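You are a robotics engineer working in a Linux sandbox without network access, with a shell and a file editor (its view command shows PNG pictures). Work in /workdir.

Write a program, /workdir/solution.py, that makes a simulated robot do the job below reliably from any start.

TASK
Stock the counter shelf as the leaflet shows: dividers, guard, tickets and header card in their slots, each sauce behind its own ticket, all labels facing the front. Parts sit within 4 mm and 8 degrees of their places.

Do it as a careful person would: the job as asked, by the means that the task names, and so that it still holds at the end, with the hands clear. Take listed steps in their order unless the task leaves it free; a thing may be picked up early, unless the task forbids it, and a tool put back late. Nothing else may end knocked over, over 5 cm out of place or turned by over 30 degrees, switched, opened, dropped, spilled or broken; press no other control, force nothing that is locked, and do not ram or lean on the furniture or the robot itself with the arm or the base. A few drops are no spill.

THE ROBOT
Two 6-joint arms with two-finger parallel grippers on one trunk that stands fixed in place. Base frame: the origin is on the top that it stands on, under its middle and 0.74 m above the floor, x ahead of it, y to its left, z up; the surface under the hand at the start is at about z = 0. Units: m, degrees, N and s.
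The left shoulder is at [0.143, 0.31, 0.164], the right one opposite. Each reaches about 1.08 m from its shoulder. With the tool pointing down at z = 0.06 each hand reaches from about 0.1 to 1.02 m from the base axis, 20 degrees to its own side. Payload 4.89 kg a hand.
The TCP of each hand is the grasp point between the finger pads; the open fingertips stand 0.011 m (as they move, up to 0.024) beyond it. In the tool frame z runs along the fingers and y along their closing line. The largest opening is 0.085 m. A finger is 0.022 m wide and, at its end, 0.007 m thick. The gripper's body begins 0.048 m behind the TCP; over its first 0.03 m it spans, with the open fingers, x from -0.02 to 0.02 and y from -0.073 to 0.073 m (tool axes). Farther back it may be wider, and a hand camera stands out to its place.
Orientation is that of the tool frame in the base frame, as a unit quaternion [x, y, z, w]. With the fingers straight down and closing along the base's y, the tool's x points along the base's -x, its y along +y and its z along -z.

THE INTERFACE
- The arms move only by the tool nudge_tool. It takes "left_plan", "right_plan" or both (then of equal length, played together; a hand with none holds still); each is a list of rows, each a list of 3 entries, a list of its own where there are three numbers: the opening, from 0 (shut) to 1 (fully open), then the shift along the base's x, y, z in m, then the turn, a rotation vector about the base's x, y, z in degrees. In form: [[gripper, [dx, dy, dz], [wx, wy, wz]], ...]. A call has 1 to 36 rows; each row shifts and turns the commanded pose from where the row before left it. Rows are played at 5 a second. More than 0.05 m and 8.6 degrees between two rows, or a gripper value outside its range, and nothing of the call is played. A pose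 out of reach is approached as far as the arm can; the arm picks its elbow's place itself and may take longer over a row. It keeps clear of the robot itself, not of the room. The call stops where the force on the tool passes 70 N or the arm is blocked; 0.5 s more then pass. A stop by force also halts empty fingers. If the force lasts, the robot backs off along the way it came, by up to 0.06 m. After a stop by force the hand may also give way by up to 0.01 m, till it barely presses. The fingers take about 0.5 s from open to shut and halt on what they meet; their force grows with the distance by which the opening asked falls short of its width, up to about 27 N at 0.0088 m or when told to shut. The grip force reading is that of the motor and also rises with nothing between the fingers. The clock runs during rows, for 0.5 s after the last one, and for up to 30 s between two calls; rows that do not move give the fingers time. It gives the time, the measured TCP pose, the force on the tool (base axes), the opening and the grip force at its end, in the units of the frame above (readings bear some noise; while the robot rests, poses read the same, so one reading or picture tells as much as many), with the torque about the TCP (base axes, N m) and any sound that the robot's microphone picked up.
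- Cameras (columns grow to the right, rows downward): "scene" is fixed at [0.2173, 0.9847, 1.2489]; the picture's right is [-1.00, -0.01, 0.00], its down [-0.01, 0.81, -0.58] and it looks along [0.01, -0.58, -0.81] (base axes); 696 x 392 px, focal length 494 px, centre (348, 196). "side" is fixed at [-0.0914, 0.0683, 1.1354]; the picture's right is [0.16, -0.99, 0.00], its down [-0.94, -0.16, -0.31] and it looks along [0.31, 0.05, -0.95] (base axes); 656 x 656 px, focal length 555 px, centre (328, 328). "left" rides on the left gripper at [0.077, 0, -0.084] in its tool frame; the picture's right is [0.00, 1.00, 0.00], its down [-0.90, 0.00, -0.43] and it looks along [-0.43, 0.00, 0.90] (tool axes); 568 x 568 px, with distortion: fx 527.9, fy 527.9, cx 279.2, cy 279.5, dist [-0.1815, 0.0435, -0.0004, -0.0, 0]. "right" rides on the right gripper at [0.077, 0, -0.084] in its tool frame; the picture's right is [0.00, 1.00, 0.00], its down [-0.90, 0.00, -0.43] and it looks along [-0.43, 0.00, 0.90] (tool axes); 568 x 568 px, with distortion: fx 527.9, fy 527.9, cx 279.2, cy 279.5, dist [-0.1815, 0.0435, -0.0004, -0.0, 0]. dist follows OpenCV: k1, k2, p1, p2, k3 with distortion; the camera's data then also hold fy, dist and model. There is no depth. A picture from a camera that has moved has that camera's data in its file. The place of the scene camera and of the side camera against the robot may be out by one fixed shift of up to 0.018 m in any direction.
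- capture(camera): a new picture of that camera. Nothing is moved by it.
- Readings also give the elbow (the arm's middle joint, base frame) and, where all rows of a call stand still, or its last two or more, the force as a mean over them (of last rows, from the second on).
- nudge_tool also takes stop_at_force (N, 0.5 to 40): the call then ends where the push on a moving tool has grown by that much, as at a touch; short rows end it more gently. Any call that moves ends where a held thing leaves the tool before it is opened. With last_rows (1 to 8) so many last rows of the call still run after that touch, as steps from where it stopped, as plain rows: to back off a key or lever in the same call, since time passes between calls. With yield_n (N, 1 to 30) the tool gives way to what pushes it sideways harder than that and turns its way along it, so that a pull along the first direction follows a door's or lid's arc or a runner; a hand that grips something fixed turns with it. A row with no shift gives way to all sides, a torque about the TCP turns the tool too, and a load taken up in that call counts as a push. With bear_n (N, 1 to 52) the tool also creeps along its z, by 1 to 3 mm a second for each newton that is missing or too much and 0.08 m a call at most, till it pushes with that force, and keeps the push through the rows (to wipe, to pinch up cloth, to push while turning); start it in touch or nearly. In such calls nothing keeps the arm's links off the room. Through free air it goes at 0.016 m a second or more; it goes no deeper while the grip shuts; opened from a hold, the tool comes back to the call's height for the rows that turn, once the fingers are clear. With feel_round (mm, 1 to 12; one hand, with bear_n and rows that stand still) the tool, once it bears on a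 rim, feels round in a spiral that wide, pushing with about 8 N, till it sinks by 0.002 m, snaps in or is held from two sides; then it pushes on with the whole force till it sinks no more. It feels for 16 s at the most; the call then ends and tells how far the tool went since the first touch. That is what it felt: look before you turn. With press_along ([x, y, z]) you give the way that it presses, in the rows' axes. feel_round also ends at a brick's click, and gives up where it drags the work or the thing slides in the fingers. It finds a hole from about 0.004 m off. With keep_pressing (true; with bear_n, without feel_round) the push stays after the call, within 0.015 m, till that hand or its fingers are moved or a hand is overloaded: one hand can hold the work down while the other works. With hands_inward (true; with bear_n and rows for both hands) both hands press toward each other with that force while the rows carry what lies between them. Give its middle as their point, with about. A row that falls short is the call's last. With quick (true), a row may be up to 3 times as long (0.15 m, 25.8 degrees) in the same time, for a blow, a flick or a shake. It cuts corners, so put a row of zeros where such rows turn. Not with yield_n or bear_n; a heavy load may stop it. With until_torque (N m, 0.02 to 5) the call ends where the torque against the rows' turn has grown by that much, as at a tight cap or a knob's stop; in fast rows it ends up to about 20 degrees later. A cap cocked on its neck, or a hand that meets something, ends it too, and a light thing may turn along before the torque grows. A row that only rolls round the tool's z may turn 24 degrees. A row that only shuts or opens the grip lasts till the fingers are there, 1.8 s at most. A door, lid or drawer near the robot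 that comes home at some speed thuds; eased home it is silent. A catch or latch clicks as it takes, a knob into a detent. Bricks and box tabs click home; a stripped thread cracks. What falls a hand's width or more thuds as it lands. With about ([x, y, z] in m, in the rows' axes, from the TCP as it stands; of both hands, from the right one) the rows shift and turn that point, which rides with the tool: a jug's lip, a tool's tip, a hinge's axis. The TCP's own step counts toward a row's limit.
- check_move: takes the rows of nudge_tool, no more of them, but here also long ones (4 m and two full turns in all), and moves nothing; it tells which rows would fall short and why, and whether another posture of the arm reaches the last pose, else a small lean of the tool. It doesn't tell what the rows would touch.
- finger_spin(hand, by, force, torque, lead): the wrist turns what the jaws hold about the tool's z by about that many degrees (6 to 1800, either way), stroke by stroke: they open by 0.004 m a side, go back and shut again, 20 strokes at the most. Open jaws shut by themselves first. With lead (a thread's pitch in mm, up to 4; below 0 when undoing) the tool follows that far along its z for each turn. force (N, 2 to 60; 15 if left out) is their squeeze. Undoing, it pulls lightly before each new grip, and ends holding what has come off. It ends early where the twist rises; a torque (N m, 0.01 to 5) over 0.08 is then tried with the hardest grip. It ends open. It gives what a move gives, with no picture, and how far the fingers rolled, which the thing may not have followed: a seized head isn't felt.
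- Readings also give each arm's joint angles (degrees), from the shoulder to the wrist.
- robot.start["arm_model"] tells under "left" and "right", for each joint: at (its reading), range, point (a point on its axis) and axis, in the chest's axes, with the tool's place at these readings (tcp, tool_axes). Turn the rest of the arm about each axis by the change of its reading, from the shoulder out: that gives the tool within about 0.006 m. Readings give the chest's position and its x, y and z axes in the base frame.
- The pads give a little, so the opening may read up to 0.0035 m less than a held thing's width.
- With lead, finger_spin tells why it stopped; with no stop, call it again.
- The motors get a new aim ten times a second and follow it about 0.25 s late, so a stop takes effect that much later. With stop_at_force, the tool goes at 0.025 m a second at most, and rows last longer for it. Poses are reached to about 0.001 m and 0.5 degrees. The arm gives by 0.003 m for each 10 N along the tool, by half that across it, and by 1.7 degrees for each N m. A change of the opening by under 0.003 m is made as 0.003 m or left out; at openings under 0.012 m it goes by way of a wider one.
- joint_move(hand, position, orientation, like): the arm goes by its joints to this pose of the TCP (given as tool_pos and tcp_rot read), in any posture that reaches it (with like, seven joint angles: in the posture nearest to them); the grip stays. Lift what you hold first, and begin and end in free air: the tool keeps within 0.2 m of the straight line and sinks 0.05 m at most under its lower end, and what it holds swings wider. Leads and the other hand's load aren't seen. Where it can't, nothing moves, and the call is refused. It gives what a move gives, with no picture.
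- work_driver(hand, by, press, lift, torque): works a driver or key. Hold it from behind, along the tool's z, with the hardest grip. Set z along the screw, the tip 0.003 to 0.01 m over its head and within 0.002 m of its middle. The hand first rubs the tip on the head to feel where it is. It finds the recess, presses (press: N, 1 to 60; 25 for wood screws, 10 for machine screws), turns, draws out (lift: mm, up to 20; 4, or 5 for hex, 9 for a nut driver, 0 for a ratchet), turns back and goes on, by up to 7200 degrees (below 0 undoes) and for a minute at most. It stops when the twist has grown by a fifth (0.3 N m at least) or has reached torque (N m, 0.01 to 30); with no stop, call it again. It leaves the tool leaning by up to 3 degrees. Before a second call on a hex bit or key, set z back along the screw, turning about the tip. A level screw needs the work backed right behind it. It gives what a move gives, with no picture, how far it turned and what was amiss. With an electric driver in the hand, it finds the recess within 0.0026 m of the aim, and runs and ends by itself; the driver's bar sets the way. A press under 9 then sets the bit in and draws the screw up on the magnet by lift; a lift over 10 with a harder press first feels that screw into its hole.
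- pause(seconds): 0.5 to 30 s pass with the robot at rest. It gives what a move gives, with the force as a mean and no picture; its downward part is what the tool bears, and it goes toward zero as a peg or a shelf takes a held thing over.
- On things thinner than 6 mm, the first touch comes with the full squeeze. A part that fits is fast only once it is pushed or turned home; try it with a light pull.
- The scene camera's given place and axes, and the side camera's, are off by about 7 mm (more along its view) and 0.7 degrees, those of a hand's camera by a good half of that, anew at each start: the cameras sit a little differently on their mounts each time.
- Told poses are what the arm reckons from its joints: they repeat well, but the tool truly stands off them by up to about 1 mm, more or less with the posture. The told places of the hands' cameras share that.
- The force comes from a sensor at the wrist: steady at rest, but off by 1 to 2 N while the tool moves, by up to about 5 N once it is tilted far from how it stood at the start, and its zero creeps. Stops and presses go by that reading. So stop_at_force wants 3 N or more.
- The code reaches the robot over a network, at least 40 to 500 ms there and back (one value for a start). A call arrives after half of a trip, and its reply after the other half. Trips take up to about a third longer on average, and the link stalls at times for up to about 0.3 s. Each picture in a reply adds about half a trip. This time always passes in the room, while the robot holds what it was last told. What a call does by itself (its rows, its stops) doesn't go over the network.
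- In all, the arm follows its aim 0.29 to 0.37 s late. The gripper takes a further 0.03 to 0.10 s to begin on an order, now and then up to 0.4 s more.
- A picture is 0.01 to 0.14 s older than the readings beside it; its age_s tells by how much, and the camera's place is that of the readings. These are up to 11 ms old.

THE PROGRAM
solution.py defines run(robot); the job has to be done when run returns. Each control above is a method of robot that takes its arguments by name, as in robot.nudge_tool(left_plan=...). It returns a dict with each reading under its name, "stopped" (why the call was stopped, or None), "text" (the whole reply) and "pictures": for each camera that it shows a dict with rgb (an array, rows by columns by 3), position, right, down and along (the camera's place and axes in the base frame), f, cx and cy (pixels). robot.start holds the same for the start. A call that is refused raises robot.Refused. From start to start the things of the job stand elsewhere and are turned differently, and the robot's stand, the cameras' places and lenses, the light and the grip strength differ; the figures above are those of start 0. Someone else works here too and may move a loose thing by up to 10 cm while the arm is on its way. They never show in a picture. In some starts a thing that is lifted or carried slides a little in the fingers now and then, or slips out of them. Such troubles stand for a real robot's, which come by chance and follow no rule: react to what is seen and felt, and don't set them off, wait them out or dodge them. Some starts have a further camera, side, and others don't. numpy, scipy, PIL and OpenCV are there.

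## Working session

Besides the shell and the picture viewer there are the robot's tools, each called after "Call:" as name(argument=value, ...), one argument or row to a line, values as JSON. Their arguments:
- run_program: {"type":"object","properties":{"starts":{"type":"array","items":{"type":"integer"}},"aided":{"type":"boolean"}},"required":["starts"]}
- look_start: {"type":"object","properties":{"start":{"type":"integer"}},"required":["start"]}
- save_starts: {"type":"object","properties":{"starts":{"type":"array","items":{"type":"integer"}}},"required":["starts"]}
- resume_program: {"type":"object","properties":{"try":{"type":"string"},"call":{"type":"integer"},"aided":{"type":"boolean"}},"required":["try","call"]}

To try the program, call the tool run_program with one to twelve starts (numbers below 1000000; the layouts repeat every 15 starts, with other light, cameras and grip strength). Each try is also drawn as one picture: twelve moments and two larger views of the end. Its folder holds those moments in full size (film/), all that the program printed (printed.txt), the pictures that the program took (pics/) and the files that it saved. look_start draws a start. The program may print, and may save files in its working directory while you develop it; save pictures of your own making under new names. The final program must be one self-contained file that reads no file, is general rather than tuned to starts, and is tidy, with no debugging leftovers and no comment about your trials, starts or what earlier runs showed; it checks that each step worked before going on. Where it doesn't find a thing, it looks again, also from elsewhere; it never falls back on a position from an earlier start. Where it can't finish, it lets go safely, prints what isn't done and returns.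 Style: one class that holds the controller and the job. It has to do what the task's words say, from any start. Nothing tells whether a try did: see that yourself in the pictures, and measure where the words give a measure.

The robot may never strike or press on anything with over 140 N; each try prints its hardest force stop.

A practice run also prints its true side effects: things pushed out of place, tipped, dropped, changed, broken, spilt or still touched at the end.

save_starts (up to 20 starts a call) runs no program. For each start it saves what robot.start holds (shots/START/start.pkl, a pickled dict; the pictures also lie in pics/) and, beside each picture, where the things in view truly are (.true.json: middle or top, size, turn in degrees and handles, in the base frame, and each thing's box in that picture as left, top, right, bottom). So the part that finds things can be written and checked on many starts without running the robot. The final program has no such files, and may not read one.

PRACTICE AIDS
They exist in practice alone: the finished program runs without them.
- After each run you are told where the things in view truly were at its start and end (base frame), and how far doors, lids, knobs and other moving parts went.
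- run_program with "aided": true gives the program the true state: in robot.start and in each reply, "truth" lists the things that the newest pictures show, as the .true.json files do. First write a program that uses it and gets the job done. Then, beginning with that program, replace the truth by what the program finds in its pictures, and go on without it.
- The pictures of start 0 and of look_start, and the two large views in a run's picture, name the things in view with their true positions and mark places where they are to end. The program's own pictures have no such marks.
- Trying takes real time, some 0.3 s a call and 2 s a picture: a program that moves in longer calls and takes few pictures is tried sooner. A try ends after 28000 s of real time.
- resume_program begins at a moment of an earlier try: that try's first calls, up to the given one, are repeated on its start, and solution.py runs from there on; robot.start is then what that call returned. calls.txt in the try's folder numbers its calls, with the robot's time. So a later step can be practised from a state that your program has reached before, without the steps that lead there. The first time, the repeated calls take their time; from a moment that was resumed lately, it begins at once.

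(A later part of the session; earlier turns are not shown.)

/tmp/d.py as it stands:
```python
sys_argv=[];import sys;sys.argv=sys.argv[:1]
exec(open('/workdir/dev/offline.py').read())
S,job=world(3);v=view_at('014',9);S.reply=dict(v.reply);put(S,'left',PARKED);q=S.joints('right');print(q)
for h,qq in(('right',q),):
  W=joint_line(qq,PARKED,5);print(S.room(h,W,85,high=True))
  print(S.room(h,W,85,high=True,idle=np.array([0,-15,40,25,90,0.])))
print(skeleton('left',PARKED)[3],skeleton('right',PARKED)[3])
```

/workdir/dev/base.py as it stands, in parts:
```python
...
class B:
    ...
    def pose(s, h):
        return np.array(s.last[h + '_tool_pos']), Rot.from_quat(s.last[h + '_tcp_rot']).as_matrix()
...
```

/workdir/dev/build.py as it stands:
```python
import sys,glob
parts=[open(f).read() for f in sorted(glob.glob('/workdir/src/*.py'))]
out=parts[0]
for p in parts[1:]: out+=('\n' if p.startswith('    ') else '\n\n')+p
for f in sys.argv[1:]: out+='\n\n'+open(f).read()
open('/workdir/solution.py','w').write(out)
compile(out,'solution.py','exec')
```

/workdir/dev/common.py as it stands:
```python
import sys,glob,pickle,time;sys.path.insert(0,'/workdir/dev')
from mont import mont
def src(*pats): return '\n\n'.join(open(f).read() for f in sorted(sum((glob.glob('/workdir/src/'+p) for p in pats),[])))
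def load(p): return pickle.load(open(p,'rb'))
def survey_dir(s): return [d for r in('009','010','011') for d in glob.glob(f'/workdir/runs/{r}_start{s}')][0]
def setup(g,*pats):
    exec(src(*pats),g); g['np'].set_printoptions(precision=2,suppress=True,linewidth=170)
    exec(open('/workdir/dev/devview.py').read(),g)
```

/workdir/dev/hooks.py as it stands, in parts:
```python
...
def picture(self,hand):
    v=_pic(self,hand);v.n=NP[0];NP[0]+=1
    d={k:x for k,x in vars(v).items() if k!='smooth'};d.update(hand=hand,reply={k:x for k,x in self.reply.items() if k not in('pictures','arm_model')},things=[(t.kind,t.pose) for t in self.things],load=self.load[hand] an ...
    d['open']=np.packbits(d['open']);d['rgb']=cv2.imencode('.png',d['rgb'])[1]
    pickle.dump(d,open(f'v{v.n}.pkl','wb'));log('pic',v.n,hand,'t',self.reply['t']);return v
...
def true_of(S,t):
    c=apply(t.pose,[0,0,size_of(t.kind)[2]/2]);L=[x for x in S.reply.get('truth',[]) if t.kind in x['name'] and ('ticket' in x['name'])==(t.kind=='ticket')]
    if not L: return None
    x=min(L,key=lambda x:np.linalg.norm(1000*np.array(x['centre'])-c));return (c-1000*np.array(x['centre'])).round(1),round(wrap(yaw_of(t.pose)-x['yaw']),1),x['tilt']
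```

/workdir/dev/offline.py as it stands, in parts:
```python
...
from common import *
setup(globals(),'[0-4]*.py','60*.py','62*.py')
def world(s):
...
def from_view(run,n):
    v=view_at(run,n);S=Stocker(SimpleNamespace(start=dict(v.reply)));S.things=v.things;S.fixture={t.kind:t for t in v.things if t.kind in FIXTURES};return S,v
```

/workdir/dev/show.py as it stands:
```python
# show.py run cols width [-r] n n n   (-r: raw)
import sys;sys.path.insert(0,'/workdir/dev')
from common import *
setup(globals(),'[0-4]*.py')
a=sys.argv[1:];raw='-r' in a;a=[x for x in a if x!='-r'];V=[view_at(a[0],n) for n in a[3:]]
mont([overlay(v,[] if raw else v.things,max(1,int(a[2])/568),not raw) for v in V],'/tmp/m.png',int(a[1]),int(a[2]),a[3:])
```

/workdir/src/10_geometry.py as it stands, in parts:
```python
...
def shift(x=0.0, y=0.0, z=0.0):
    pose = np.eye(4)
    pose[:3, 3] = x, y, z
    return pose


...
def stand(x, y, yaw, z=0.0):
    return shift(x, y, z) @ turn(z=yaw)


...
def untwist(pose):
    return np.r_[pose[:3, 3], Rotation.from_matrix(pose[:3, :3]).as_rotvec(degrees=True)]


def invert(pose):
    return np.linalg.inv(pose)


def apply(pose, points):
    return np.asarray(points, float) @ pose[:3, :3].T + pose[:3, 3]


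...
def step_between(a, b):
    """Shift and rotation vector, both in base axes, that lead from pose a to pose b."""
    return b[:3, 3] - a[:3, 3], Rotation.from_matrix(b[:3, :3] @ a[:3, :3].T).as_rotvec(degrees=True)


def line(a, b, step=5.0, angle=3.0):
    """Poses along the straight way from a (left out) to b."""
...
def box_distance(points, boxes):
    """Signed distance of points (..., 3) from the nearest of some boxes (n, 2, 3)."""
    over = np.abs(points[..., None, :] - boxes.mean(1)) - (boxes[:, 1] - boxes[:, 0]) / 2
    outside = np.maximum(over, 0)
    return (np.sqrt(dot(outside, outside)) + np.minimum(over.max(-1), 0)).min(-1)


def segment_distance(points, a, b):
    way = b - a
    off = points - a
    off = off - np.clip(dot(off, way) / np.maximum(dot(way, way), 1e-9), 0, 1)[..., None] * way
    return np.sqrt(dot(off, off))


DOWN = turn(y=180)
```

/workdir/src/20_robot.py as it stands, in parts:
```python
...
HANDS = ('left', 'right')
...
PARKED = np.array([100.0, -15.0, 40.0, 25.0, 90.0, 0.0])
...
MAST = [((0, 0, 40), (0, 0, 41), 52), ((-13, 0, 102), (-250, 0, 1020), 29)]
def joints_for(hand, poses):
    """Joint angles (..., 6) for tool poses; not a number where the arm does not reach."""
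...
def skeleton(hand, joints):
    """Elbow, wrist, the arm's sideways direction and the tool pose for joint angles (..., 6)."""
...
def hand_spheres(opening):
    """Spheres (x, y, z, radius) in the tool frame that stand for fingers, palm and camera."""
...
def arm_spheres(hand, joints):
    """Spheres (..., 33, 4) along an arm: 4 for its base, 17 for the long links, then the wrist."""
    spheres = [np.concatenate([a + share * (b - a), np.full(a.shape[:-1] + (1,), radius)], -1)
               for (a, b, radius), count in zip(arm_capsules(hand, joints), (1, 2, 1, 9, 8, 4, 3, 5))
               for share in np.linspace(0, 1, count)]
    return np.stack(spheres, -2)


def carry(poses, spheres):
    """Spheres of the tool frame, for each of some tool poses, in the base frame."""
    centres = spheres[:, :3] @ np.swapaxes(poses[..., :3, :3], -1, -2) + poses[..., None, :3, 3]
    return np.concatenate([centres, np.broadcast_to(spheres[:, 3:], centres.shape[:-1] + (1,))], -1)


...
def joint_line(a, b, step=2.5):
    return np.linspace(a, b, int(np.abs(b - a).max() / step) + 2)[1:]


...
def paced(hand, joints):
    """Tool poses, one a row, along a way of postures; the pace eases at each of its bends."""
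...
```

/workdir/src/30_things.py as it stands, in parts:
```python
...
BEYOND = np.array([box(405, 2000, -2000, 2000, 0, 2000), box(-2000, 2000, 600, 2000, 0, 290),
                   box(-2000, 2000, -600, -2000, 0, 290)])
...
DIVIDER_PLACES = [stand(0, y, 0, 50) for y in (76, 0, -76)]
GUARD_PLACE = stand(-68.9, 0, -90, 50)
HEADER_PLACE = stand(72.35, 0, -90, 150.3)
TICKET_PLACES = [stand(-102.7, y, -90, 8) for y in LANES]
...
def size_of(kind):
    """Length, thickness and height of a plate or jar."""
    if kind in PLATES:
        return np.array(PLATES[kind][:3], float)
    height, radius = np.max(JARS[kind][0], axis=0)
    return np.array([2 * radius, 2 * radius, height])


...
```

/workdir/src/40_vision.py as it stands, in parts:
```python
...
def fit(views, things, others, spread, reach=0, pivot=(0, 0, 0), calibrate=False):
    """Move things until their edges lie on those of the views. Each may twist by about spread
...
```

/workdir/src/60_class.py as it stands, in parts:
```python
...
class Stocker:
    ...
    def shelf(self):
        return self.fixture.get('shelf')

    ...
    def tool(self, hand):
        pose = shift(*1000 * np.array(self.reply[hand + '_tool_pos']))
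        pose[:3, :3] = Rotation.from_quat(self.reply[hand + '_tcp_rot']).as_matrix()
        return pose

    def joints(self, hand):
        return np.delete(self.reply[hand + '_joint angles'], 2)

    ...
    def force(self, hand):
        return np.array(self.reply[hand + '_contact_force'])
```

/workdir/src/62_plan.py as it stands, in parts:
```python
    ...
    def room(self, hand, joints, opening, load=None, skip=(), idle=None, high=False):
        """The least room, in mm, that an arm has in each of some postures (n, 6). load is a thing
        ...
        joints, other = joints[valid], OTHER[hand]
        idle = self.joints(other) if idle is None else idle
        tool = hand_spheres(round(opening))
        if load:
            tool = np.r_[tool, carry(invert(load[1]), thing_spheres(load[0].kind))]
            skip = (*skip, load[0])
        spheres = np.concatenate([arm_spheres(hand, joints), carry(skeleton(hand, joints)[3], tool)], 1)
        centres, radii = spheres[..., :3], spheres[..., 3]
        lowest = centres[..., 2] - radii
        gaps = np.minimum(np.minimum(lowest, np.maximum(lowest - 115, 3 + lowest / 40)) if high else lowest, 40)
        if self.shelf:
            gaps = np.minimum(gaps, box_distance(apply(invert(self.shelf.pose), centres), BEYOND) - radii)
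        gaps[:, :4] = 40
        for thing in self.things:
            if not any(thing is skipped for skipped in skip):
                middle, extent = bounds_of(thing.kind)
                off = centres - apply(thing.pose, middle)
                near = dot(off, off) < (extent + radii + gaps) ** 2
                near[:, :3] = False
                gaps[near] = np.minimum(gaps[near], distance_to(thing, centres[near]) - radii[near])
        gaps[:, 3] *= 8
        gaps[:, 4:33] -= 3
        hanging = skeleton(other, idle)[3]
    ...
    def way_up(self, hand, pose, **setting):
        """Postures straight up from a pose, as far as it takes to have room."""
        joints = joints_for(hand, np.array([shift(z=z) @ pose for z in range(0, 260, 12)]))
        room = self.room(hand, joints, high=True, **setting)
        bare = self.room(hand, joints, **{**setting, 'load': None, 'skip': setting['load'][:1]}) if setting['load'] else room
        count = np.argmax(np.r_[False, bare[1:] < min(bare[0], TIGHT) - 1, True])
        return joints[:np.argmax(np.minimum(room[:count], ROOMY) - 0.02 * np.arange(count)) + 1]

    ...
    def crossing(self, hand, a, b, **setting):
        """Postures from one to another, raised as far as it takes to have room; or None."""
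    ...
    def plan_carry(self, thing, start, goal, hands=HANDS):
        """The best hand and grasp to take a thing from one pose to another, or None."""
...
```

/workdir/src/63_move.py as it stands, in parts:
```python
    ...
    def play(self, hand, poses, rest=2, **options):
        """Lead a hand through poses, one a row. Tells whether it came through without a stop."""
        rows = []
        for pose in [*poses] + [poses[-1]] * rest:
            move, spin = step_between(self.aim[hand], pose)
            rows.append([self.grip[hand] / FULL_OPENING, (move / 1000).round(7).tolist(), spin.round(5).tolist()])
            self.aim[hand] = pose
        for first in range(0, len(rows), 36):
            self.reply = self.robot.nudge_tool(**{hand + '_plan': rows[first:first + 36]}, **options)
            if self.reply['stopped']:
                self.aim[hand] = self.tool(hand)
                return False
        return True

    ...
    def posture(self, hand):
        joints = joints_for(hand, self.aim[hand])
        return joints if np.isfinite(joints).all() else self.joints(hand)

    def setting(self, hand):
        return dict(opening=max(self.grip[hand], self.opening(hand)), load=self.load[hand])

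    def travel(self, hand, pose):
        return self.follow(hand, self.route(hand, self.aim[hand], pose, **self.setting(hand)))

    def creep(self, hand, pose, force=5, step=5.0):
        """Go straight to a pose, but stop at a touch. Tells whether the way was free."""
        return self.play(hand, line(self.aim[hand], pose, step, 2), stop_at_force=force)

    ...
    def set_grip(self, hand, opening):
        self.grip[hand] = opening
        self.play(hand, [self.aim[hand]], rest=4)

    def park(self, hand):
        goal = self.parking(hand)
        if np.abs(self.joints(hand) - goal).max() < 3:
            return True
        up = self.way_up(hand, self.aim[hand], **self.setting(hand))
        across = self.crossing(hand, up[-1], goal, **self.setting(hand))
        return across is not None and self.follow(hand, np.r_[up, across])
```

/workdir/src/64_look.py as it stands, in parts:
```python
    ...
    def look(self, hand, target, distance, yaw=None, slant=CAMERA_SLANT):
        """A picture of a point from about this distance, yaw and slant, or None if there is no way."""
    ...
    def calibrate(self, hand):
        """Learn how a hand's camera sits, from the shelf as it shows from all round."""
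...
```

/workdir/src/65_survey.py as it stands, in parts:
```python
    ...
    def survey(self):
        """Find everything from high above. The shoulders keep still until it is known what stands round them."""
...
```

```bash
cd /workdir; python3 - <<'E'
p='/workdir/src/62_plan.py';s=open(p).read()
a=s.index("        lowest = ");b=s.index("        for thing in self.things:\n            if not any")
s=s[:a]+'''        gaps = np.minimum(centres[..., 2] - radii, 160)
        if high:
            gaps = np.minimum(gaps, np.maximum(gaps - 115, 3 + gaps / 40))
        if self.shelf:
            gaps = np.minimum(gaps, box_distance(apply(invert(self.shelf.pose), centres), BEYOND) - radii)
        gaps = np.minimum(gaps, 40)
        gaps[:, :13] = 40
'''+s[b:]
open(p,'w').write(s)
E
python3 /tmp/d.py | head -4;python3 dev/build.py dev/hooks.py dev/x1.py
```

```text
[  24.5  -12.    72.1   80.2  115.2 -149.9]
[37. 37. 37. 37. 37. 37. 37. 37. 37. 37. 37. 37. 37. 37. 37. 37. 37. 37. 37. 37. 37. 37. 37. 37. 37. 37. 37. 37. 37. 37.]
[37. 37. 37. 37. 37. 37. 37. 37. 37. 37. 37. 37. 37. 37. 37. 37. 37. 37. 37. 37. 37. 37. 37. 37. 37. 37. 37. 37. 37. 37.]
[[  0.17   0.98  -0.   -99.  ]
```

Call:
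run_program(
  starts=[3],
  aided=true,
)

```text
start 3: the program ran to its end; ended at 327 s after 139 calls; force stops 0; side effects: none; picture: runs/015_start3/film.png
truly, at the start (base frame, m): shelf divider middle [0.418, -0.19, 0.032], turned -16.0 degrees; shelf divider middle [0.405, -0.236, 0.032], turned -16.0 degrees; shelf divider middle [0.391, -0.282, 0.032], turned -16.0 degrees; front guard middle [0.32, -0.364, 0.022], turned -16.0 degrees; header card middle [0.333, -0.321, 0.046], turned -16.0 degrees; peanut butter price ticket middle [0.22, -0.226, 0.028], turned -106.0 degrees; sesame paste price ticket middle [0.28, -0.243, 0.028], turned -106.0 degrees; hot pot dip price ticket middle [0.242, -0.151, 0.028], turned -106.0 degrees; oyster sauce price ticket middle [0.302, -0.168, 0.028], turned -106.0 degrees; small sesame paste jar middle [0.325, 0.477, 0.044], turned -29.0 degrees; small peanut butter jar middle [0.34, 0.401, 0.044], turned -114.0 degrees; small hot pot dip jar middle [0.356, 0.324, 0.052], turned -4.0 degrees; small peanut butter jar middle [0.402, 0.493, 0.044], turned -159.0 degrees; small sesame paste jar middle [0.417, 0.416, 0.044], turned -99.0 degrees; small hot pot dip jar middle [0.432, 0.339, 0.052], turned -64.0 degrees; small oyster sauce bottle middle [0.494, 0.431, 0.063], turned -134.0 degrees
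truly, at the end (base frame, m): shelf divider middle [0.419, -0.191, 0.032], turned -16.0 degrees; shelf divider middle [0.405, -0.237, 0.032], turned -16.0 degrees; shelf divider middle [0.338, 0.146, 0.074], turned 0.0 degrees; front guard middle [0.32, -0.365, 0.022], turned -16.0 degrees; header card middle [0.411, 0.069, 0.188], turned -90.0 degrees; peanut butter price ticket middle [0.221, -0.226, 0.028], turned -106.0 degrees; sesame paste price ticket middle [0.28, -0.244, 0.028], turned -106.0 degrees; hot pot dip price ticket middle [0.243, -0.151, 0.028], turned -106.0 degrees; oyster sauce price ticket middle [0.237, -0.044, 0.028], turned -90.0 degrees; small sesame paste jar middle [0.325, 0.477, 0.044], turned -29.0 degrees; small peanut butter jar middle [0.34, 0.401, 0.044], turned -114.0 degrees; small hot pot dip jar middle [0.356, 0.324, 0.052], turned -4.0 degrees; small peanut butter jar middle [0.402, 0.493, 0.044], turned -159.0 degrees; small sesame paste jar middle [0.417, 0.416, 0.044], turned -99.0 degrees; small hot pot dip jar middle [0.432, 0.339, 0.052], turned -64.0 degrees; small oyster sauce bottle middle [0.494, 0.431, 0.063], turned -134.0 degrees
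{'left': array([-0.66, -2.79, -0.44,  0.47, -0.47, -0.42]), 'right': array([ 1.25, -1.16,  1.21,  0.06,  0.04,  0.28])}
park True
park True
left True [-1.84 -1.38 -0.16  0.52 -0.49 -0.36] [338.   70.7  -0.1   0. ]
True
right True [ 0.57 -0.34  1.19  0.15  0.08  0.44] [339.7  68.8  -0.1  -0.1]
False
[(2317, np.float32(0.6384184))] [[561.   544.   517.   377.   508.   359.   397.   393.   425.  ]
 [  0.93   0.86   0.84   0.87   0.89   0.89   0.9    0.91   0.89]]
divider (array([ 1.5, -1.4,  0.1]), np.float64(-0.4), 0)
divider (array([ 1.1, -1.3,  0.1]), np.float64(-0.4), 0)
divider (array([ 1.6, -1.3,  0.1]), np.float64(-0.4), 0)
guard (array([ 1.1, -1.6, -0.5]), np.float64(-0.4), 0)
header (array([ 1. , -1.5, -0.4]), np.float64(-0.4), 0)
ticket (array([ 1.4, -0.7,  0.1]), np.float64(-0.4), 0)
ticket (array([ 0.9, -1.3,  0.1]), np.float64(-0.4), 0)
ticket (array([ 1.5, -0.8,  0.1]), np.float64(-0.4), 0)
ticket (array([ 1. , -1.3,  0.2]), np.float64(-0.5), 0)
divider right [(112, np.float32(0.86597955))] (array([ 2. , -1.5,  0.1]), np.float64(-0.4), 0)
True
op 2.8 [0.4 1.6 0.2]
  carried (array([2.5, 0.5, 0.3]), np.float64(-0.3), 0)
False [ 0.34  0.51  0.25 -0.36  0.1  -0.1 ] [-0.3  0.6  0.9]
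  left (array([ 2.3, -0.5,  0.2]), np.float64(-0.2), 0)
guard no plan
header right [(51, np.float32(0.9707002))] (array([ 0.9, -0.8, -0.4]), np.float64(-0.5), 0)
True
op 2.8 [0.1 1.2 3.3]
  carried (array([-0.1, -0.1,  0.4]), np.float64(-0.3), 0)
False [-0.75  0.44 16.18 -0.07  0.39 -0.2 ] [0.1 0.1 0.8]
  left (array([ 1.6,  0.1, 15.9]), np.float64(-0.3), 0)
ticket right [(121, np.float32(0.96899927))] (array([ 1.5, -1. ,  0.1]), np.float64(-0.4), 0)
True
op 1.6 [-1.6  1.1  0.7]
  carried (array([ 0.1, -0.7, -0.5]), np.float64(-0.2), 0)
False [-0.1   0.16  0.63  0.01 -0.18  0.04] [-0.7  0.2  1. ]
  left (array([-0.1, -0.8,  0.5]), np.float64(-0.1), 0)
```

```bash
cd /workdir; sed -n '/^pic 19/,$p' runs/015*/log.txt | cut -c1-190 | sed "s/'stop_at_force'/saf/" | head -64;  python3 dev/show.py 015 3 568 24 26 28 30 32 34
```

```text
pic 19 right t 137.4
 play r n33 t144 [ -99.  -290.   687.8] err [ 67.3 246.4 -85.1] [ -0.01   0.17 -68.31] F [ 0.1  0.8 -0.3] T [-0.11, 0.03, -0.01] op 85.2   ["right hand out of reach, approached as far as the
 play r n21 t149 [ 350.2 -204.1  244.1] err [ 0.1  0.4 -0. ] [-0.08  0.08 -0.16] F [-0.1  0.2  0.2] T [-0.02, 0.0, 0.0] op 85.2   
pic 20 right t 149.0
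 play r n20 t154 [ 285.7 -268.6  244.1] err [ 0.4  0.2 -0.1] [ 0.11  0.23 -0.34] F [0.1 0.5 0. ] T [-0.07, 0.02, 0.02] op 85.2   
pic 21 right t 154.3
 play r n21 t160 [ 350.2 -333.2  244.1] err [ 0.3  1.  -1. ] [-0.16  0.   -0.16] F [-0.5  0.3  0.2] T [-0.03, -0.05, 0.01] op 85.2   
pic 22 right t 159.9
 play r n14 t164 [ 412.6 -285.3  244.1] err [ 0.5  0.4 -0.3] [ 0.01  0.11 -0.4 ] F [-0.1  0.3  0.2] T [-0.05, -0.03, 0.01] op 85.2   
pic 23 right t 164.0
 play r n1 t169 [ 412.6 -285.3  244.1] err [ 0.5  0.4 -0.4] [ 0.01  0.11 -0.4 ] F [-0.1  0.2  0.2] T [-0.04, -0.02, 0.01] op 14.4   
 play r n38 t178 [ 392.5 -283.5  144.5] err [ 0.3  1.3 -0.2] [-0.29  0.07 -0.11] F [-0.5  0.6  0.7] T [-0.08, -0.07, 0.02] op 14.4   
pic 24 right t 178.0
 play r n14 t182 [ 393.  -283.6   76.5] err [-0.2  1.3 -1.5] [-0.3   0.19 -0.13] F [-0.1 -0.1  0.3] T [0.03, -0.03, 0.02] op 14.4 {saf: 5}  
 play r n1 t183 [ 393.  -283.6   76.5] err [0.3 0.4 0.6] [-0.01 -0.2  -0.13] F [-0.3 -0.1 -0.1] T [0.01, -0.04, 0.02] op 14.4   
 play r n1 t185 [ 393.  -283.6   76.5] err [-0.6 -0.2 -0.3] [-0.01 -0.2  -0.13] F [-0.3  0.4  0.1] T [-0.04, -0.05, 0.02] op 14.4   
 play r n1 t186 [ 393.  -283.6   76.5] err [-0.1  0.3  0.3] [0.05 0.25 0.21] F [-0.2  0.6  0.2] T [-0.08, -0.02, 0.0] op 14.4   
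 play r n1 t187 [ 393.  -283.6   76.5] err [ 0.6 -0.4 -0.6] [0.05 0.25 0.21] F [-0.4  0.6  0. ] T [-0.08, -0.06, 0.01] op 14.4   
 play r n1 t189 [ 393.  -283.6   76.5] err [-0.1  0.5  0.4] [ 0.07 -0.44 -0.26] F [-0.4  0.2  0.6] T [-0.02, -0.05, 0.0] op 14.4   
 play r n1 t190 [ 393.  -283.6   76.5] err [-0.2 -0.8  0.2] [0.15 0.13 0.1 ] F [0.1 0.2 0.1] T [-0.03, 0.01, 0.01] op 14.4   
pic 25 right t 189.9
 play r n5 t192 [ 393.  -283.6   54.5] err [ 0.1 -0.7  0.2] [0.15 0.13 0.1 ] F [-0.2  0.2  0.4] T [-0.02, -0.02, 0.02] op 14.4 {saf: 5}  
 play r n1 t194 [ 393.  -283.6   54.5] err [ 0.1 -0.5  0.1] [ 0.26  0.11 -0.01] F [0.4 1.6 0.2] T [-0.01, 0.0, 0.0] op 2.8   
pic 26 right t 194.2
 play r n29 t201 [339.9 144.8 171.2] err [-0.4 -0.3  0.4] [-0.01 -0.13 -0.22] F [-0.4  0.6 -0.2] T [-0.08, -0.06, 0.01] op 2.8   
pic 27 right t 201.2
 play r n12 t205 [339.9 144.8 126.2] err [-0.2 -0.2 -0.3] [-0.01 -0.13  0.35] F [ 0.   0.7 -0.2] T [-0.1, 0.0, 0.01] op 2.8   
 play r n1 t206 [339.9 144.8 126.2] err [-0.1 -0.  -0.3] [ 0.1   0.45 -0.1 ] F [ 0.  -0.1 -0.4] T [0.02, -0.01, 0.01] op 2.8   
 play r n1 t207 [339.9 144.8 126.2] err [-0.1 -0.   0.3] [-0.24  0.1  -0.1 ] F [-0.3  0.2 -0.6] T [-0.02, -0.04, 0.0] op 2.8   
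 play r n1 t209 [339.9 144.8 126.2] err [-0.2 -0.2 -0.1] [-0.01 -0.35 -0.1 ] F [ 0.   0.2 -0.7] T [-0.02, 0.0, 0.0] op 2.8   
 play r n1 t210 [339.9 144.8 126.2] err [-0.1 -0.2 -0.2] [0.44 0.1  0.47] F [0.1 0.2 0. ] T [-0.02, 0.02, 0.0] op 2.8   
 play r n1 t211 [339.9 144.8 126.2] err [0.8 0.7 0.1] [-0.36  0.1  -0.1 ] F [0.  0.4 0. ] T [-0.05, -0.01, 0.01] op 2.8   
pic 28 right t 211.2
 play r n22 t216 [339.9 144.8  94.2] err [0.4 0.8 2.3] [-0.36  0.1  -0.1 ] F [-0.3  0.6  0.9] T [0.01, 0.0, 0.06] op 2.8 {saf: 4} stopped in row 23 (right hand): the force on the
 play r n1 t218 [340.3 145.6  96.5] err [0.1 0.  0. ] [0. 0. 0.] F [0.2 0.1 0.3] T [-0.02, 0.04, 0.03] op 14.0   
 play r n9 t221 [340.3 145.6 136.5] err [-0.1 -0.3 -0.3] [0. 0. 0.] F [-0.1  0.4  0.1] T [-0.06, -0.02, -0.01] op 14.0 {saf: 5}  
pic 29 right t 221.1
 play r n1 t224 [340.3 145.6 136.5] err [-0.1 -0.3 -0.3] [0. 0. 0.] F [-0.4  0.4 -0.3] T [-0.07, -0.05, -0.01] op 14.0   
 play r n28 t230 [ 334.  -322.5  165.5] err [-0.6  0.  -0.4] [-0.03  0.14  0.11] F [0.1 0.3 0. ] T [-0.04, 0.02, 0.01] op 14.0   
pic 30 right t 230.4
 play r n14 t234 [ 333.8 -323.1   97.5] err [ 0.2  0.8 -0.8] [-0.   -0.17  0.17] F [-0.3  0.2  0.7] T [-0.04, -0.05, 0.01] op 14.0 {saf: 5}  
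 play r n1 t236 [ 333.8 -323.1   97.5] err [ 0.2  0.8 -0.7] [-0.   -0.17  0.17] F [-0.2  0.2  0.7] T [-0.04, -0.03, 0.01] op 14.0   
 play r n1 t237 [ 333.8 -323.1   97.5] err [-0.4 -0.9  0.2] [-0.   -0.17 -0.3 ] F [-0.3  0.4  0.3] T [-0.06, -0.04, 0.0] op 14.0   
 play r n1 t238 [ 333.8 -323.1   97.5] err [0.1 0.5 0.2] [0.1  0.51 0.06] F [-0.5  0.1  0.2] T [-0.01, -0.08, 0.01] op 14.0   
 play r n1 t240 [ 333.8 -323.1   97.5] err [ 0.5 -0.4  0.1] [-0.   -0.17  0.06] F [-0.2  0.6  0.4] T [-0.09, -0.04, 0.0] op 14.0   
 play r n1 t241 [ 333.8 -323.1   97.5] err [-0.   0.4  0.2] [-0.   -0.17  0.06] F [-0.4  0.6  0.3] T [-0.08, -0.06, 0.0] op 14.0   
 play r n1 t242 [ 333.8 -323.1   97.5] err [-0.9 -0.4  0. ] [0.1  0.51 0.06] F [-0.3  0.2  0.5] T [-0.03, -0.04, 0.0] op 14.0   
pic 31 right t 242.1
 play r n5 t244 [ 333.8 -323.1   75.5] err [-0.6 -0.4  0.4] [0.1  0.51 0.06] F [-0.4  0.1  0.7] T [-0.01, -0.04, 0.02] op 14.0 {saf: 5}  
 play r n1 t246 [ 333.8 -323.1   75.5] err [-0.4 -0.2  0.2] [0.21 0.5  0.06] F [0.1 1.2 3.3] T [0.0, -0.07, 0.01] op 2.8   
pic 32 right t 246.2
 play r n36 t255 [412.1  68.6 252.5] err [-1.2  0.1 -0.3] [ 0.31 -0.01 -0.2 ] F [-0.3  0.5  0.3] T [-0.08, -0.05, 0.01] op 2.8   
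pic 33 right t 255.3
 play r n2 t257 [412.1  68.6 247.5] err [ 0.3 -0.3  0.4] [ 0.31 -0.01 -0.2 ] F [-0.1  0.1  0.6] T [-0.02, -0.01, 0.01] op 2.8   
 play r n1 t258 [412.1  68.6 247.5] err [ 0.3 -0.1  0.4] [-0.5   0.15  0.45] F [0.1 0.  0.4] T [-0.01, 0.0, 0.01] op 2.8   
 play r n1 t259 [412.1  68.6 247.5] err [ 0.4 -0.4 -0.8] [ 0.31 -0.01 -0.2 ] F [-0.1  0.3  0.2] T [-0.05, -0.02, 0.02] op 2.8   
 play r n1 t261 [412.1  68.6 247.5] err [-0.6  0.8  0.2] [-0.18 -0.33 -0.2 ] F [-0.1  0.6  0.2] T [-0.09, -0.02, 0.0] op 2.8   
 play r n1 t262 [412.1  68.6 247.5] err [ 0.4 -0.1  0.2] [-0.01  0.31  0.29] F [-0.5  0.   0. ] T [-0.01, -0.08, -0.01] op 2.8   
 play r n1 t263 [412.1  68.6 247.5] err [ 0.3 -0.1  0.2] [ 0.31 -0.01 -0.2 ] F [ 0.2  0.1 -0.1] T [-0.02, 0.02, 0.0] op 2.8   
pic 34 right t 263.3
 play r n22 t266 [412.1  68.6 215.5] err [ 0.5  0.3 18.2] [ 0.39  0.07 -0.2 ] F [0.1 0.1 0.8] T [0.03, 0.01, 0.01] op 2.8 {saf: 4} stopped in row 11 (right hand): the force on th
 play r n1 t268 [412.6  68.9 233.7] err [-0.7 -0.5  0.1] [-0.41 -0.4  -0.  ] F [0.3 0.6 0.3] T [-0.08, 0.05, 0.01] op 14.0   
 play r n9 t271 [412.6  68.9 273.7] err [-0.5 -0.4  0.1] [-0.41 -0.4  -0.  ] F [-0.1  0.7 -0.2] T [-0.1, -0.01, -0.02] op 14.0 {saf: 5}  
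pic 35 right t 271.0
```

View /tmp/m.png

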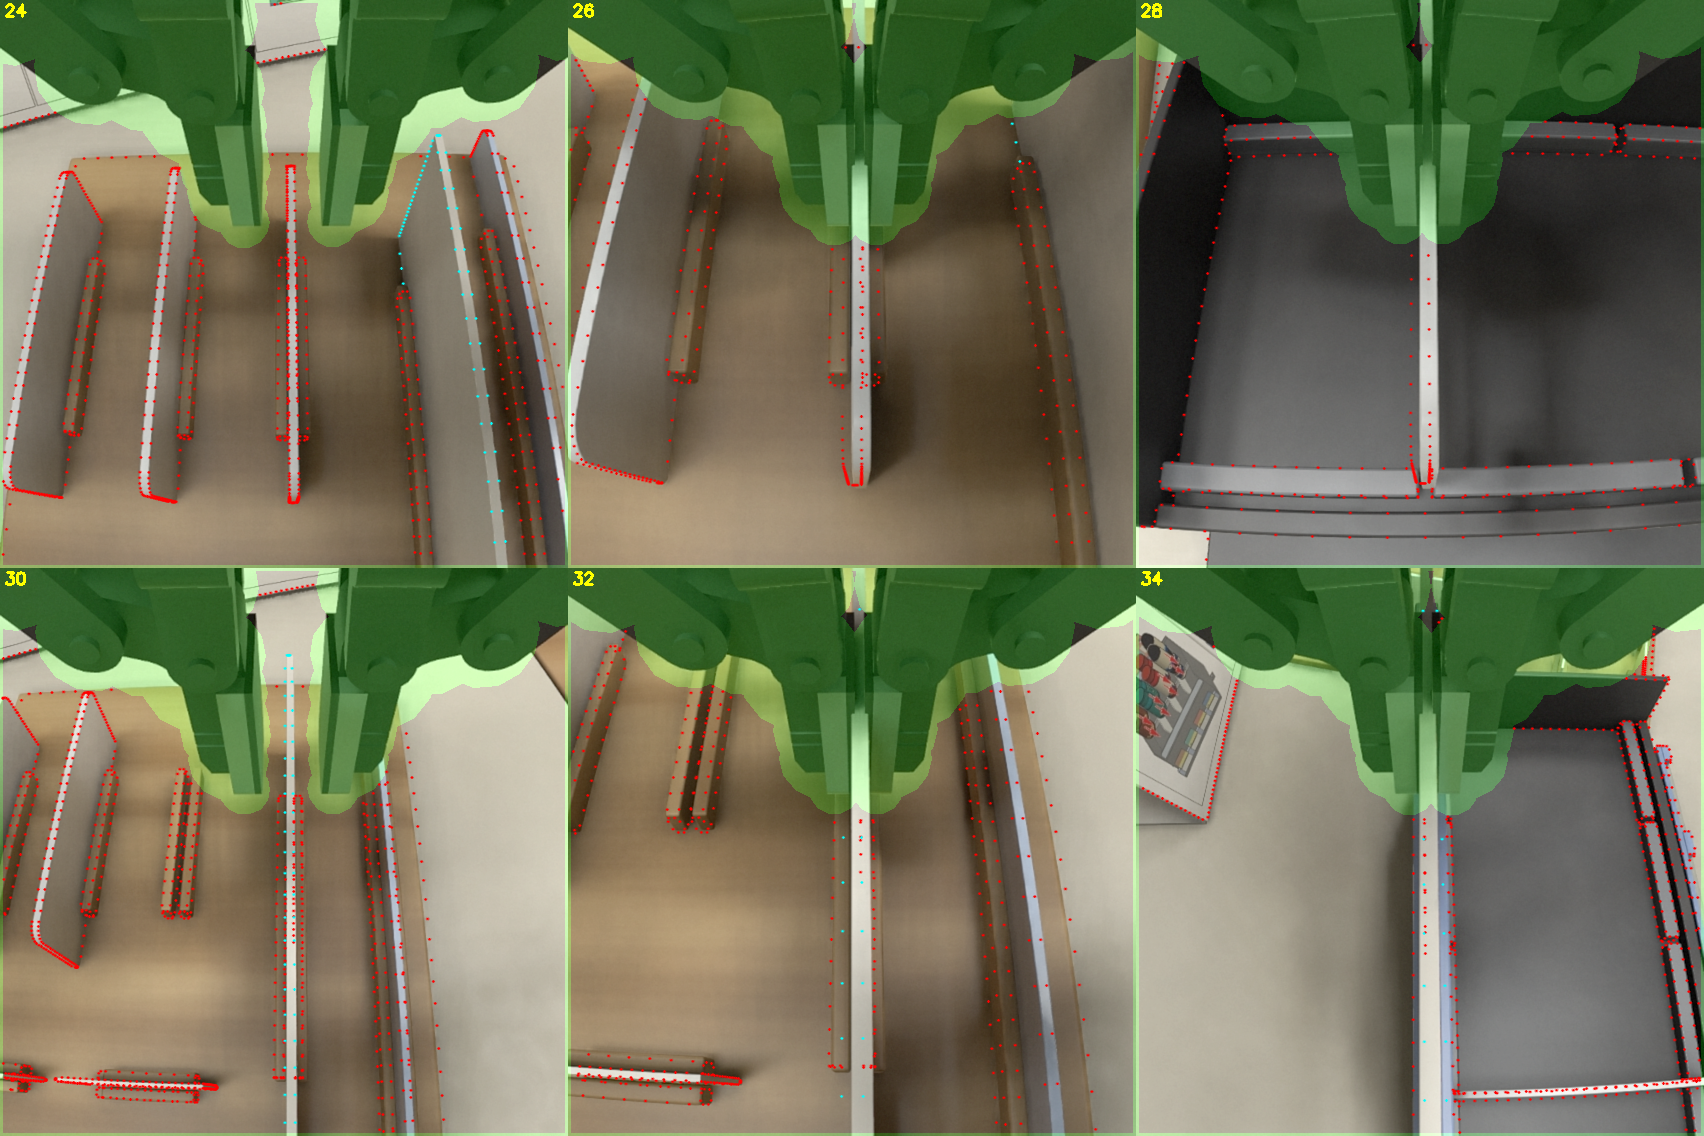

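```bash
cd /workdir; grep -n "out of reach" runs/015*/log.txt | cut -c150-900; python3 - <<'E'
import sys;sys.argv=sys.argv[:1]
exec(open('/workdir/dev/offline.py').read())
S,v=from_view('015',19);print(S.joints('right'));S.grip['right']=85
up=S.way_up('right',S.aim['right'],**S.setting('right'));ac=S.crossing('right',up[-1],PARKED,**S.setting('right'));W=np.r_[up,ac];print(np.c_[W,S.room('right',W,85),skeleton('right',W)[3][:,:3,3]][::5])
E
```

```text
 hand out of reach, approached as far as the arm can: row 22 (row 22: the arm would meet the robot's body; short by 0.012 m and 3.0 degrees)"]
[ 50.9  16.4  80.4  96.9  90.1 155.5]Traceback (most recent call last):
  File "<stdin>", line 4, in <module>
AttributeError: 'Stocker' object has no attribute 'setting'
```

```bash
cd /workdir; sed -i "s/'60\*.py','62\*.py'/'[6-8]*.py'/" dev/offline.py; python3 - <<'E'
import sys;sys.argv=sys.argv[:1]
exec(open('/workdir/dev/offline.py').read())
S,v=from_view('015',19);print(S.joints('right'));S.grip['right']=85
up=S.way_up('right',S.aim['right'],**S.setting('right'));ac=S.crossing('right',up[-1],PARKED,**S.setting('right'));W=np.r_[up,ac];P=paced('right',W);W=joints_for('right',P)
cam=carry(P,hand_spheres(85));a,b,r=MAST[1];d=segment_distance(cam[...,:3],np.array(a,float),np.array(b,float))-r-cam[...,3];A=arm_spheres('right',W);d2=segment_distance(A[...,:3],np.array(a,float),np.array(b,float))-r-A[...,3]
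print(np.c_[W,S.room('right',W,85),P[:,:3,3],d.min(1),d2.min(1),d2.argmin(1)][16:])
E
```

```text
[ 50.9  16.4  80.4  96.9  90.1 155.5]
[[  76.24    0.18   59.56   59.79   90.07   75.25   37.     34.81   39.3   544.57   62.98  117.52   24.  ]
 [  77.85   -0.84   58.24   57.44   90.06   70.16   37.     18.56   22.78  558.23   45.48  111.89   32.  ]
 [  79.45   -1.87   56.92   55.09   90.06   65.08   37.      3.13    5.18  571.39   36.08   98.88   32.  ]
 [  81.06   -2.9    55.6    52.74   90.05   59.99   37.    -11.44  -13.45  584.05   37.73   88.46   32.  ]
 [  82.66   -3.92   54.28   50.39   90.05   54.91   37.    -25.07  -33.06  596.16   49.93   81.44   32.  ]
 [  84.27   -4.95   52.96   48.03   90.04   49.82   37.    -37.7   -53.6   607.73   33.61   78.56   32.  ]
 [  85.87   -5.97   51.63   45.68   90.04   44.74   37.    -49.28  -75.    618.71   27.     80.33   32.  ]
 [  87.48   -7.     50.31   43.33   90.04   39.66   37.    -59.76  -97.21  629.1    34.8    86.77   32.  ]
 [  89.08   -8.02   48.99   40.98   90.03   34.57   37.    -69.09 -120.16  638.88   49.56   97.54   32.  ]
 [  90.69   -9.05   47.67   38.63   90.03   29.49   37.    -77.22 -143.77  648.02   73.18  111.99   32.  ]
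 [  92.29  -10.08   46.35   36.28   90.02   24.4    37.    -84.11 -167.97  656.52  101.45  129.44   32.  ]
 [  93.9   -11.1    45.02   33.93   90.02   19.32   37.    -89.73 -192.69  664.35  132.24  149.23   32.  ]
 [  95.5   -12.13   43.7    31.58   90.01   14.24   37.    -94.05 -217.85  671.5   151.99  170.84   32.  ]
 [  97.11  -13.15   42.38   29.23   90.01    9.15   37.    -97.04 -243.38  677.96  172.95  193.86   32.  ]
 [  98.72  -14.18   41.06   26.88   90.      4.07   37.    -98.67 -269.18  683.71  196.26  217.94   27.  ]
 [  99.68  -14.79   40.26   25.47   90.      1.02   37.    -99.   -284.76  686.81  211.16  232.35   27.  ]
 [ 100.    -15.     40.     25.     90.     -0.     37.    -99.   -289.97  687.79  216.26  237.23   27.  ]]
```

View /workdir/runs/015_start3/film.png

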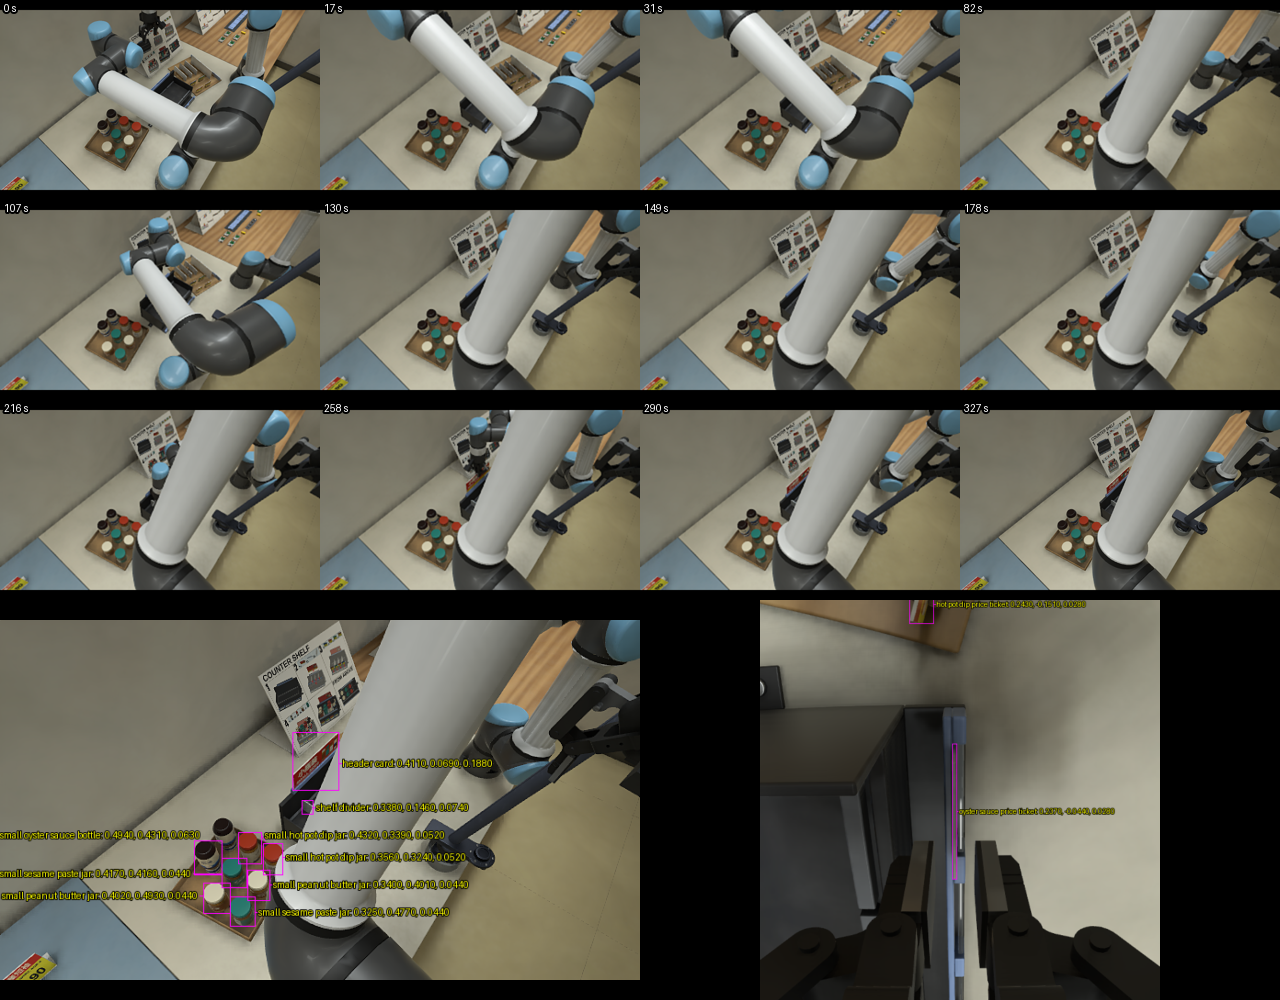

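```bash
cd /workdir; python3 - <<'E'
p='/workdir/src/63_move.py';s=open(p).read()
s=s.replace("""            if self.reply['stopped']:
""","""            if self.reply['stopped'] or 'out of reach' in self.reply['text']:
""")
open(p,'w').write(s)
E
cat > dev/x2.py <<'E'
import re
def rows_of(S,h,poses):
    a=S.aim[h];R=[]
    for p in poses:
        m,w=step_between(a,p);R.append([S.grip[h]/85.2,(m/1000).tolist(),w.tolist()]);a=p
    return R
def run(robot):
    S=Stocker(robot);S.survey();al=S.things;rack=S.fixture['rack'];Pl=al[-9:]
    for h in HANDS: S.park(h)
    h='right';S.calibrate(h);S.travel(h,stand(250,-150,0,500)@DOWN);O=[];rng=np.random.default_rng(0)
    while len(O)<120:
        q=np.r_[rng.uniform(55,125),rng.uniform(-25,15),rng.uniform(25,90),0,90,rng.uniform(-170,170)];q[3]=q[1]+q[2]+rng.uniform(-30,30)
        W=joint_line(S.posture(h),q,1.)
        if len(W)<40: continue
        r=S.room(h,W,85.2)
        if r.min()>10: continue
        k=np.argmax(r<10);k0=max(k-20,8);W=np.r_[W[np.linspace(0,k0,6).astype(int)[1:]],W[k0+1:k0+32]]
        t=robot.check_move(right_plan=rows_of(S,h,skeleton(h,W)[3]))['text'];O.append((W,t))
    pickle.dump((O,S.joints('left')),open('oracle.pkl','wb'))
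    V=[S.look(h,apply(rack.pose,[0,100,30]),330,y) for y in(-90,0,90,180)];V=[v for v in V if v]
    fit(V,[rack],al,[4,4,0,0,0,1],reach=8);fit(V,Pl,al,[3,1,.3,1,0,1],reach=8)
    places=DIVIDER_PLACES+[GUARD_PLACE,HEADER_PLACE]+TICKET_PLACES
    for i,off in((0,(0,1.5,0)),(1,(0,0,1.)),(4,(2.5,1.2,0)),(3,(0,0,0)),(8,(2.5,-1.5,0)),(7,(0,1.5,1))):
        t,pl=Pl[i],places[i];p=S.plan_carry(t,t.pose,S.shelf.pose@pl,[h])
        if not p: print(t.kind,'no plan');continue
        S.set_grip(h,14);G=t.pose@p.grasp
        S.travel(h,shift(z=70)@G);v=S.picture(h);fit([v],[t],al,[.5,1,.3,1,0,1],reach=6);G=t.pose@p.grasp
        S.creep(h,G);S.set_grip(h,0);g=invert(t.pose)@S.tool(h);S.load[h]=(t,g)
        Q=S.shelf.pose@pl;hov={'divider':40,'guard':62,'header':30,'ticket':40}[t.kind]
        S.travel(h,shift(z=hov)@Q@g);t.pose=S.tool(h)@invert(g);v=S.picture(h);b=t.pose.copy();s0=S.shelf.pose.copy()
        print(t.kind,fit([v],[S.shelf],al,[1,1,.3,0,0,.3],reach=8),untwist(invert(s0)@S.shelf.pose),fit([v],[t],al,[.3,1.5,0,.3,0,.5],reach=20,pivot=(0,0,size_of(t.kind)[2])),untwist(invert(b)@t.pose));g=invert(t.pose)@S.tool(h);Q=S.shelf.pose@pl
        rel=lambda:untwist(invert(Q)@S.tool(h)@invert(g))
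        if t.kind=='guard':
            S.creep(h,Q@shift(4,0,54)@g);print('  T0',S.force(h),S.reply[h+'_torque'])
            for z in(51,49,47,45):
                S.play(h,line(S.aim[h],Q@shift(4,0,z)@g,1));print('  z',z,rel(),S.force(h),S.reply[h+'_torque'],true_of(S,t)[2])
            S.creep(h,Q@shift(4,0,56)@g);S.picture(h);off=(0,1.,0)
        E=Q@stand(off[0],off[1],off[2]);S.creep(h,shift(z=hov)@E@g)
        print('  creep',S.creep(h,shift(z=-2)@E@g,3,1.5),rel(),S.force(h),S.reply[h+'_torque'])
        if rel()[2]>3:
            S.play(h,[S.aim[h]],rest=1,bear_n=6,feel_round=4,press_along=[0,0,-1]);S.aim[h]=S.tool(h);print('  feel',rel(),S.force(h),S.reply['stopped'],[l for l in S.reply['text'].split('\n') if not re.match(r'(left|right|chest)[_ ](tool|tcp|con|tor|open|grip|joint|elb|pos|axes)',l)])
            print('  creep',S.creep(h,shift(z=-rel()[2]-2)@S.aim[h],4,1.5),rel(),S.force(h),S.reply[h+'_torque'])
        t.pose=S.tool(h)@invert(g)
        S.set_grip(h,14);S.load[h]=None;S.creep(h,shift(z=40)@S.aim[h]);t.pose=Q;S.picture(h);print('  left',true_of(S,t))
E
python3 dev/build.py dev/hooks.py dev/x2.py
```

```text
(no output)
```

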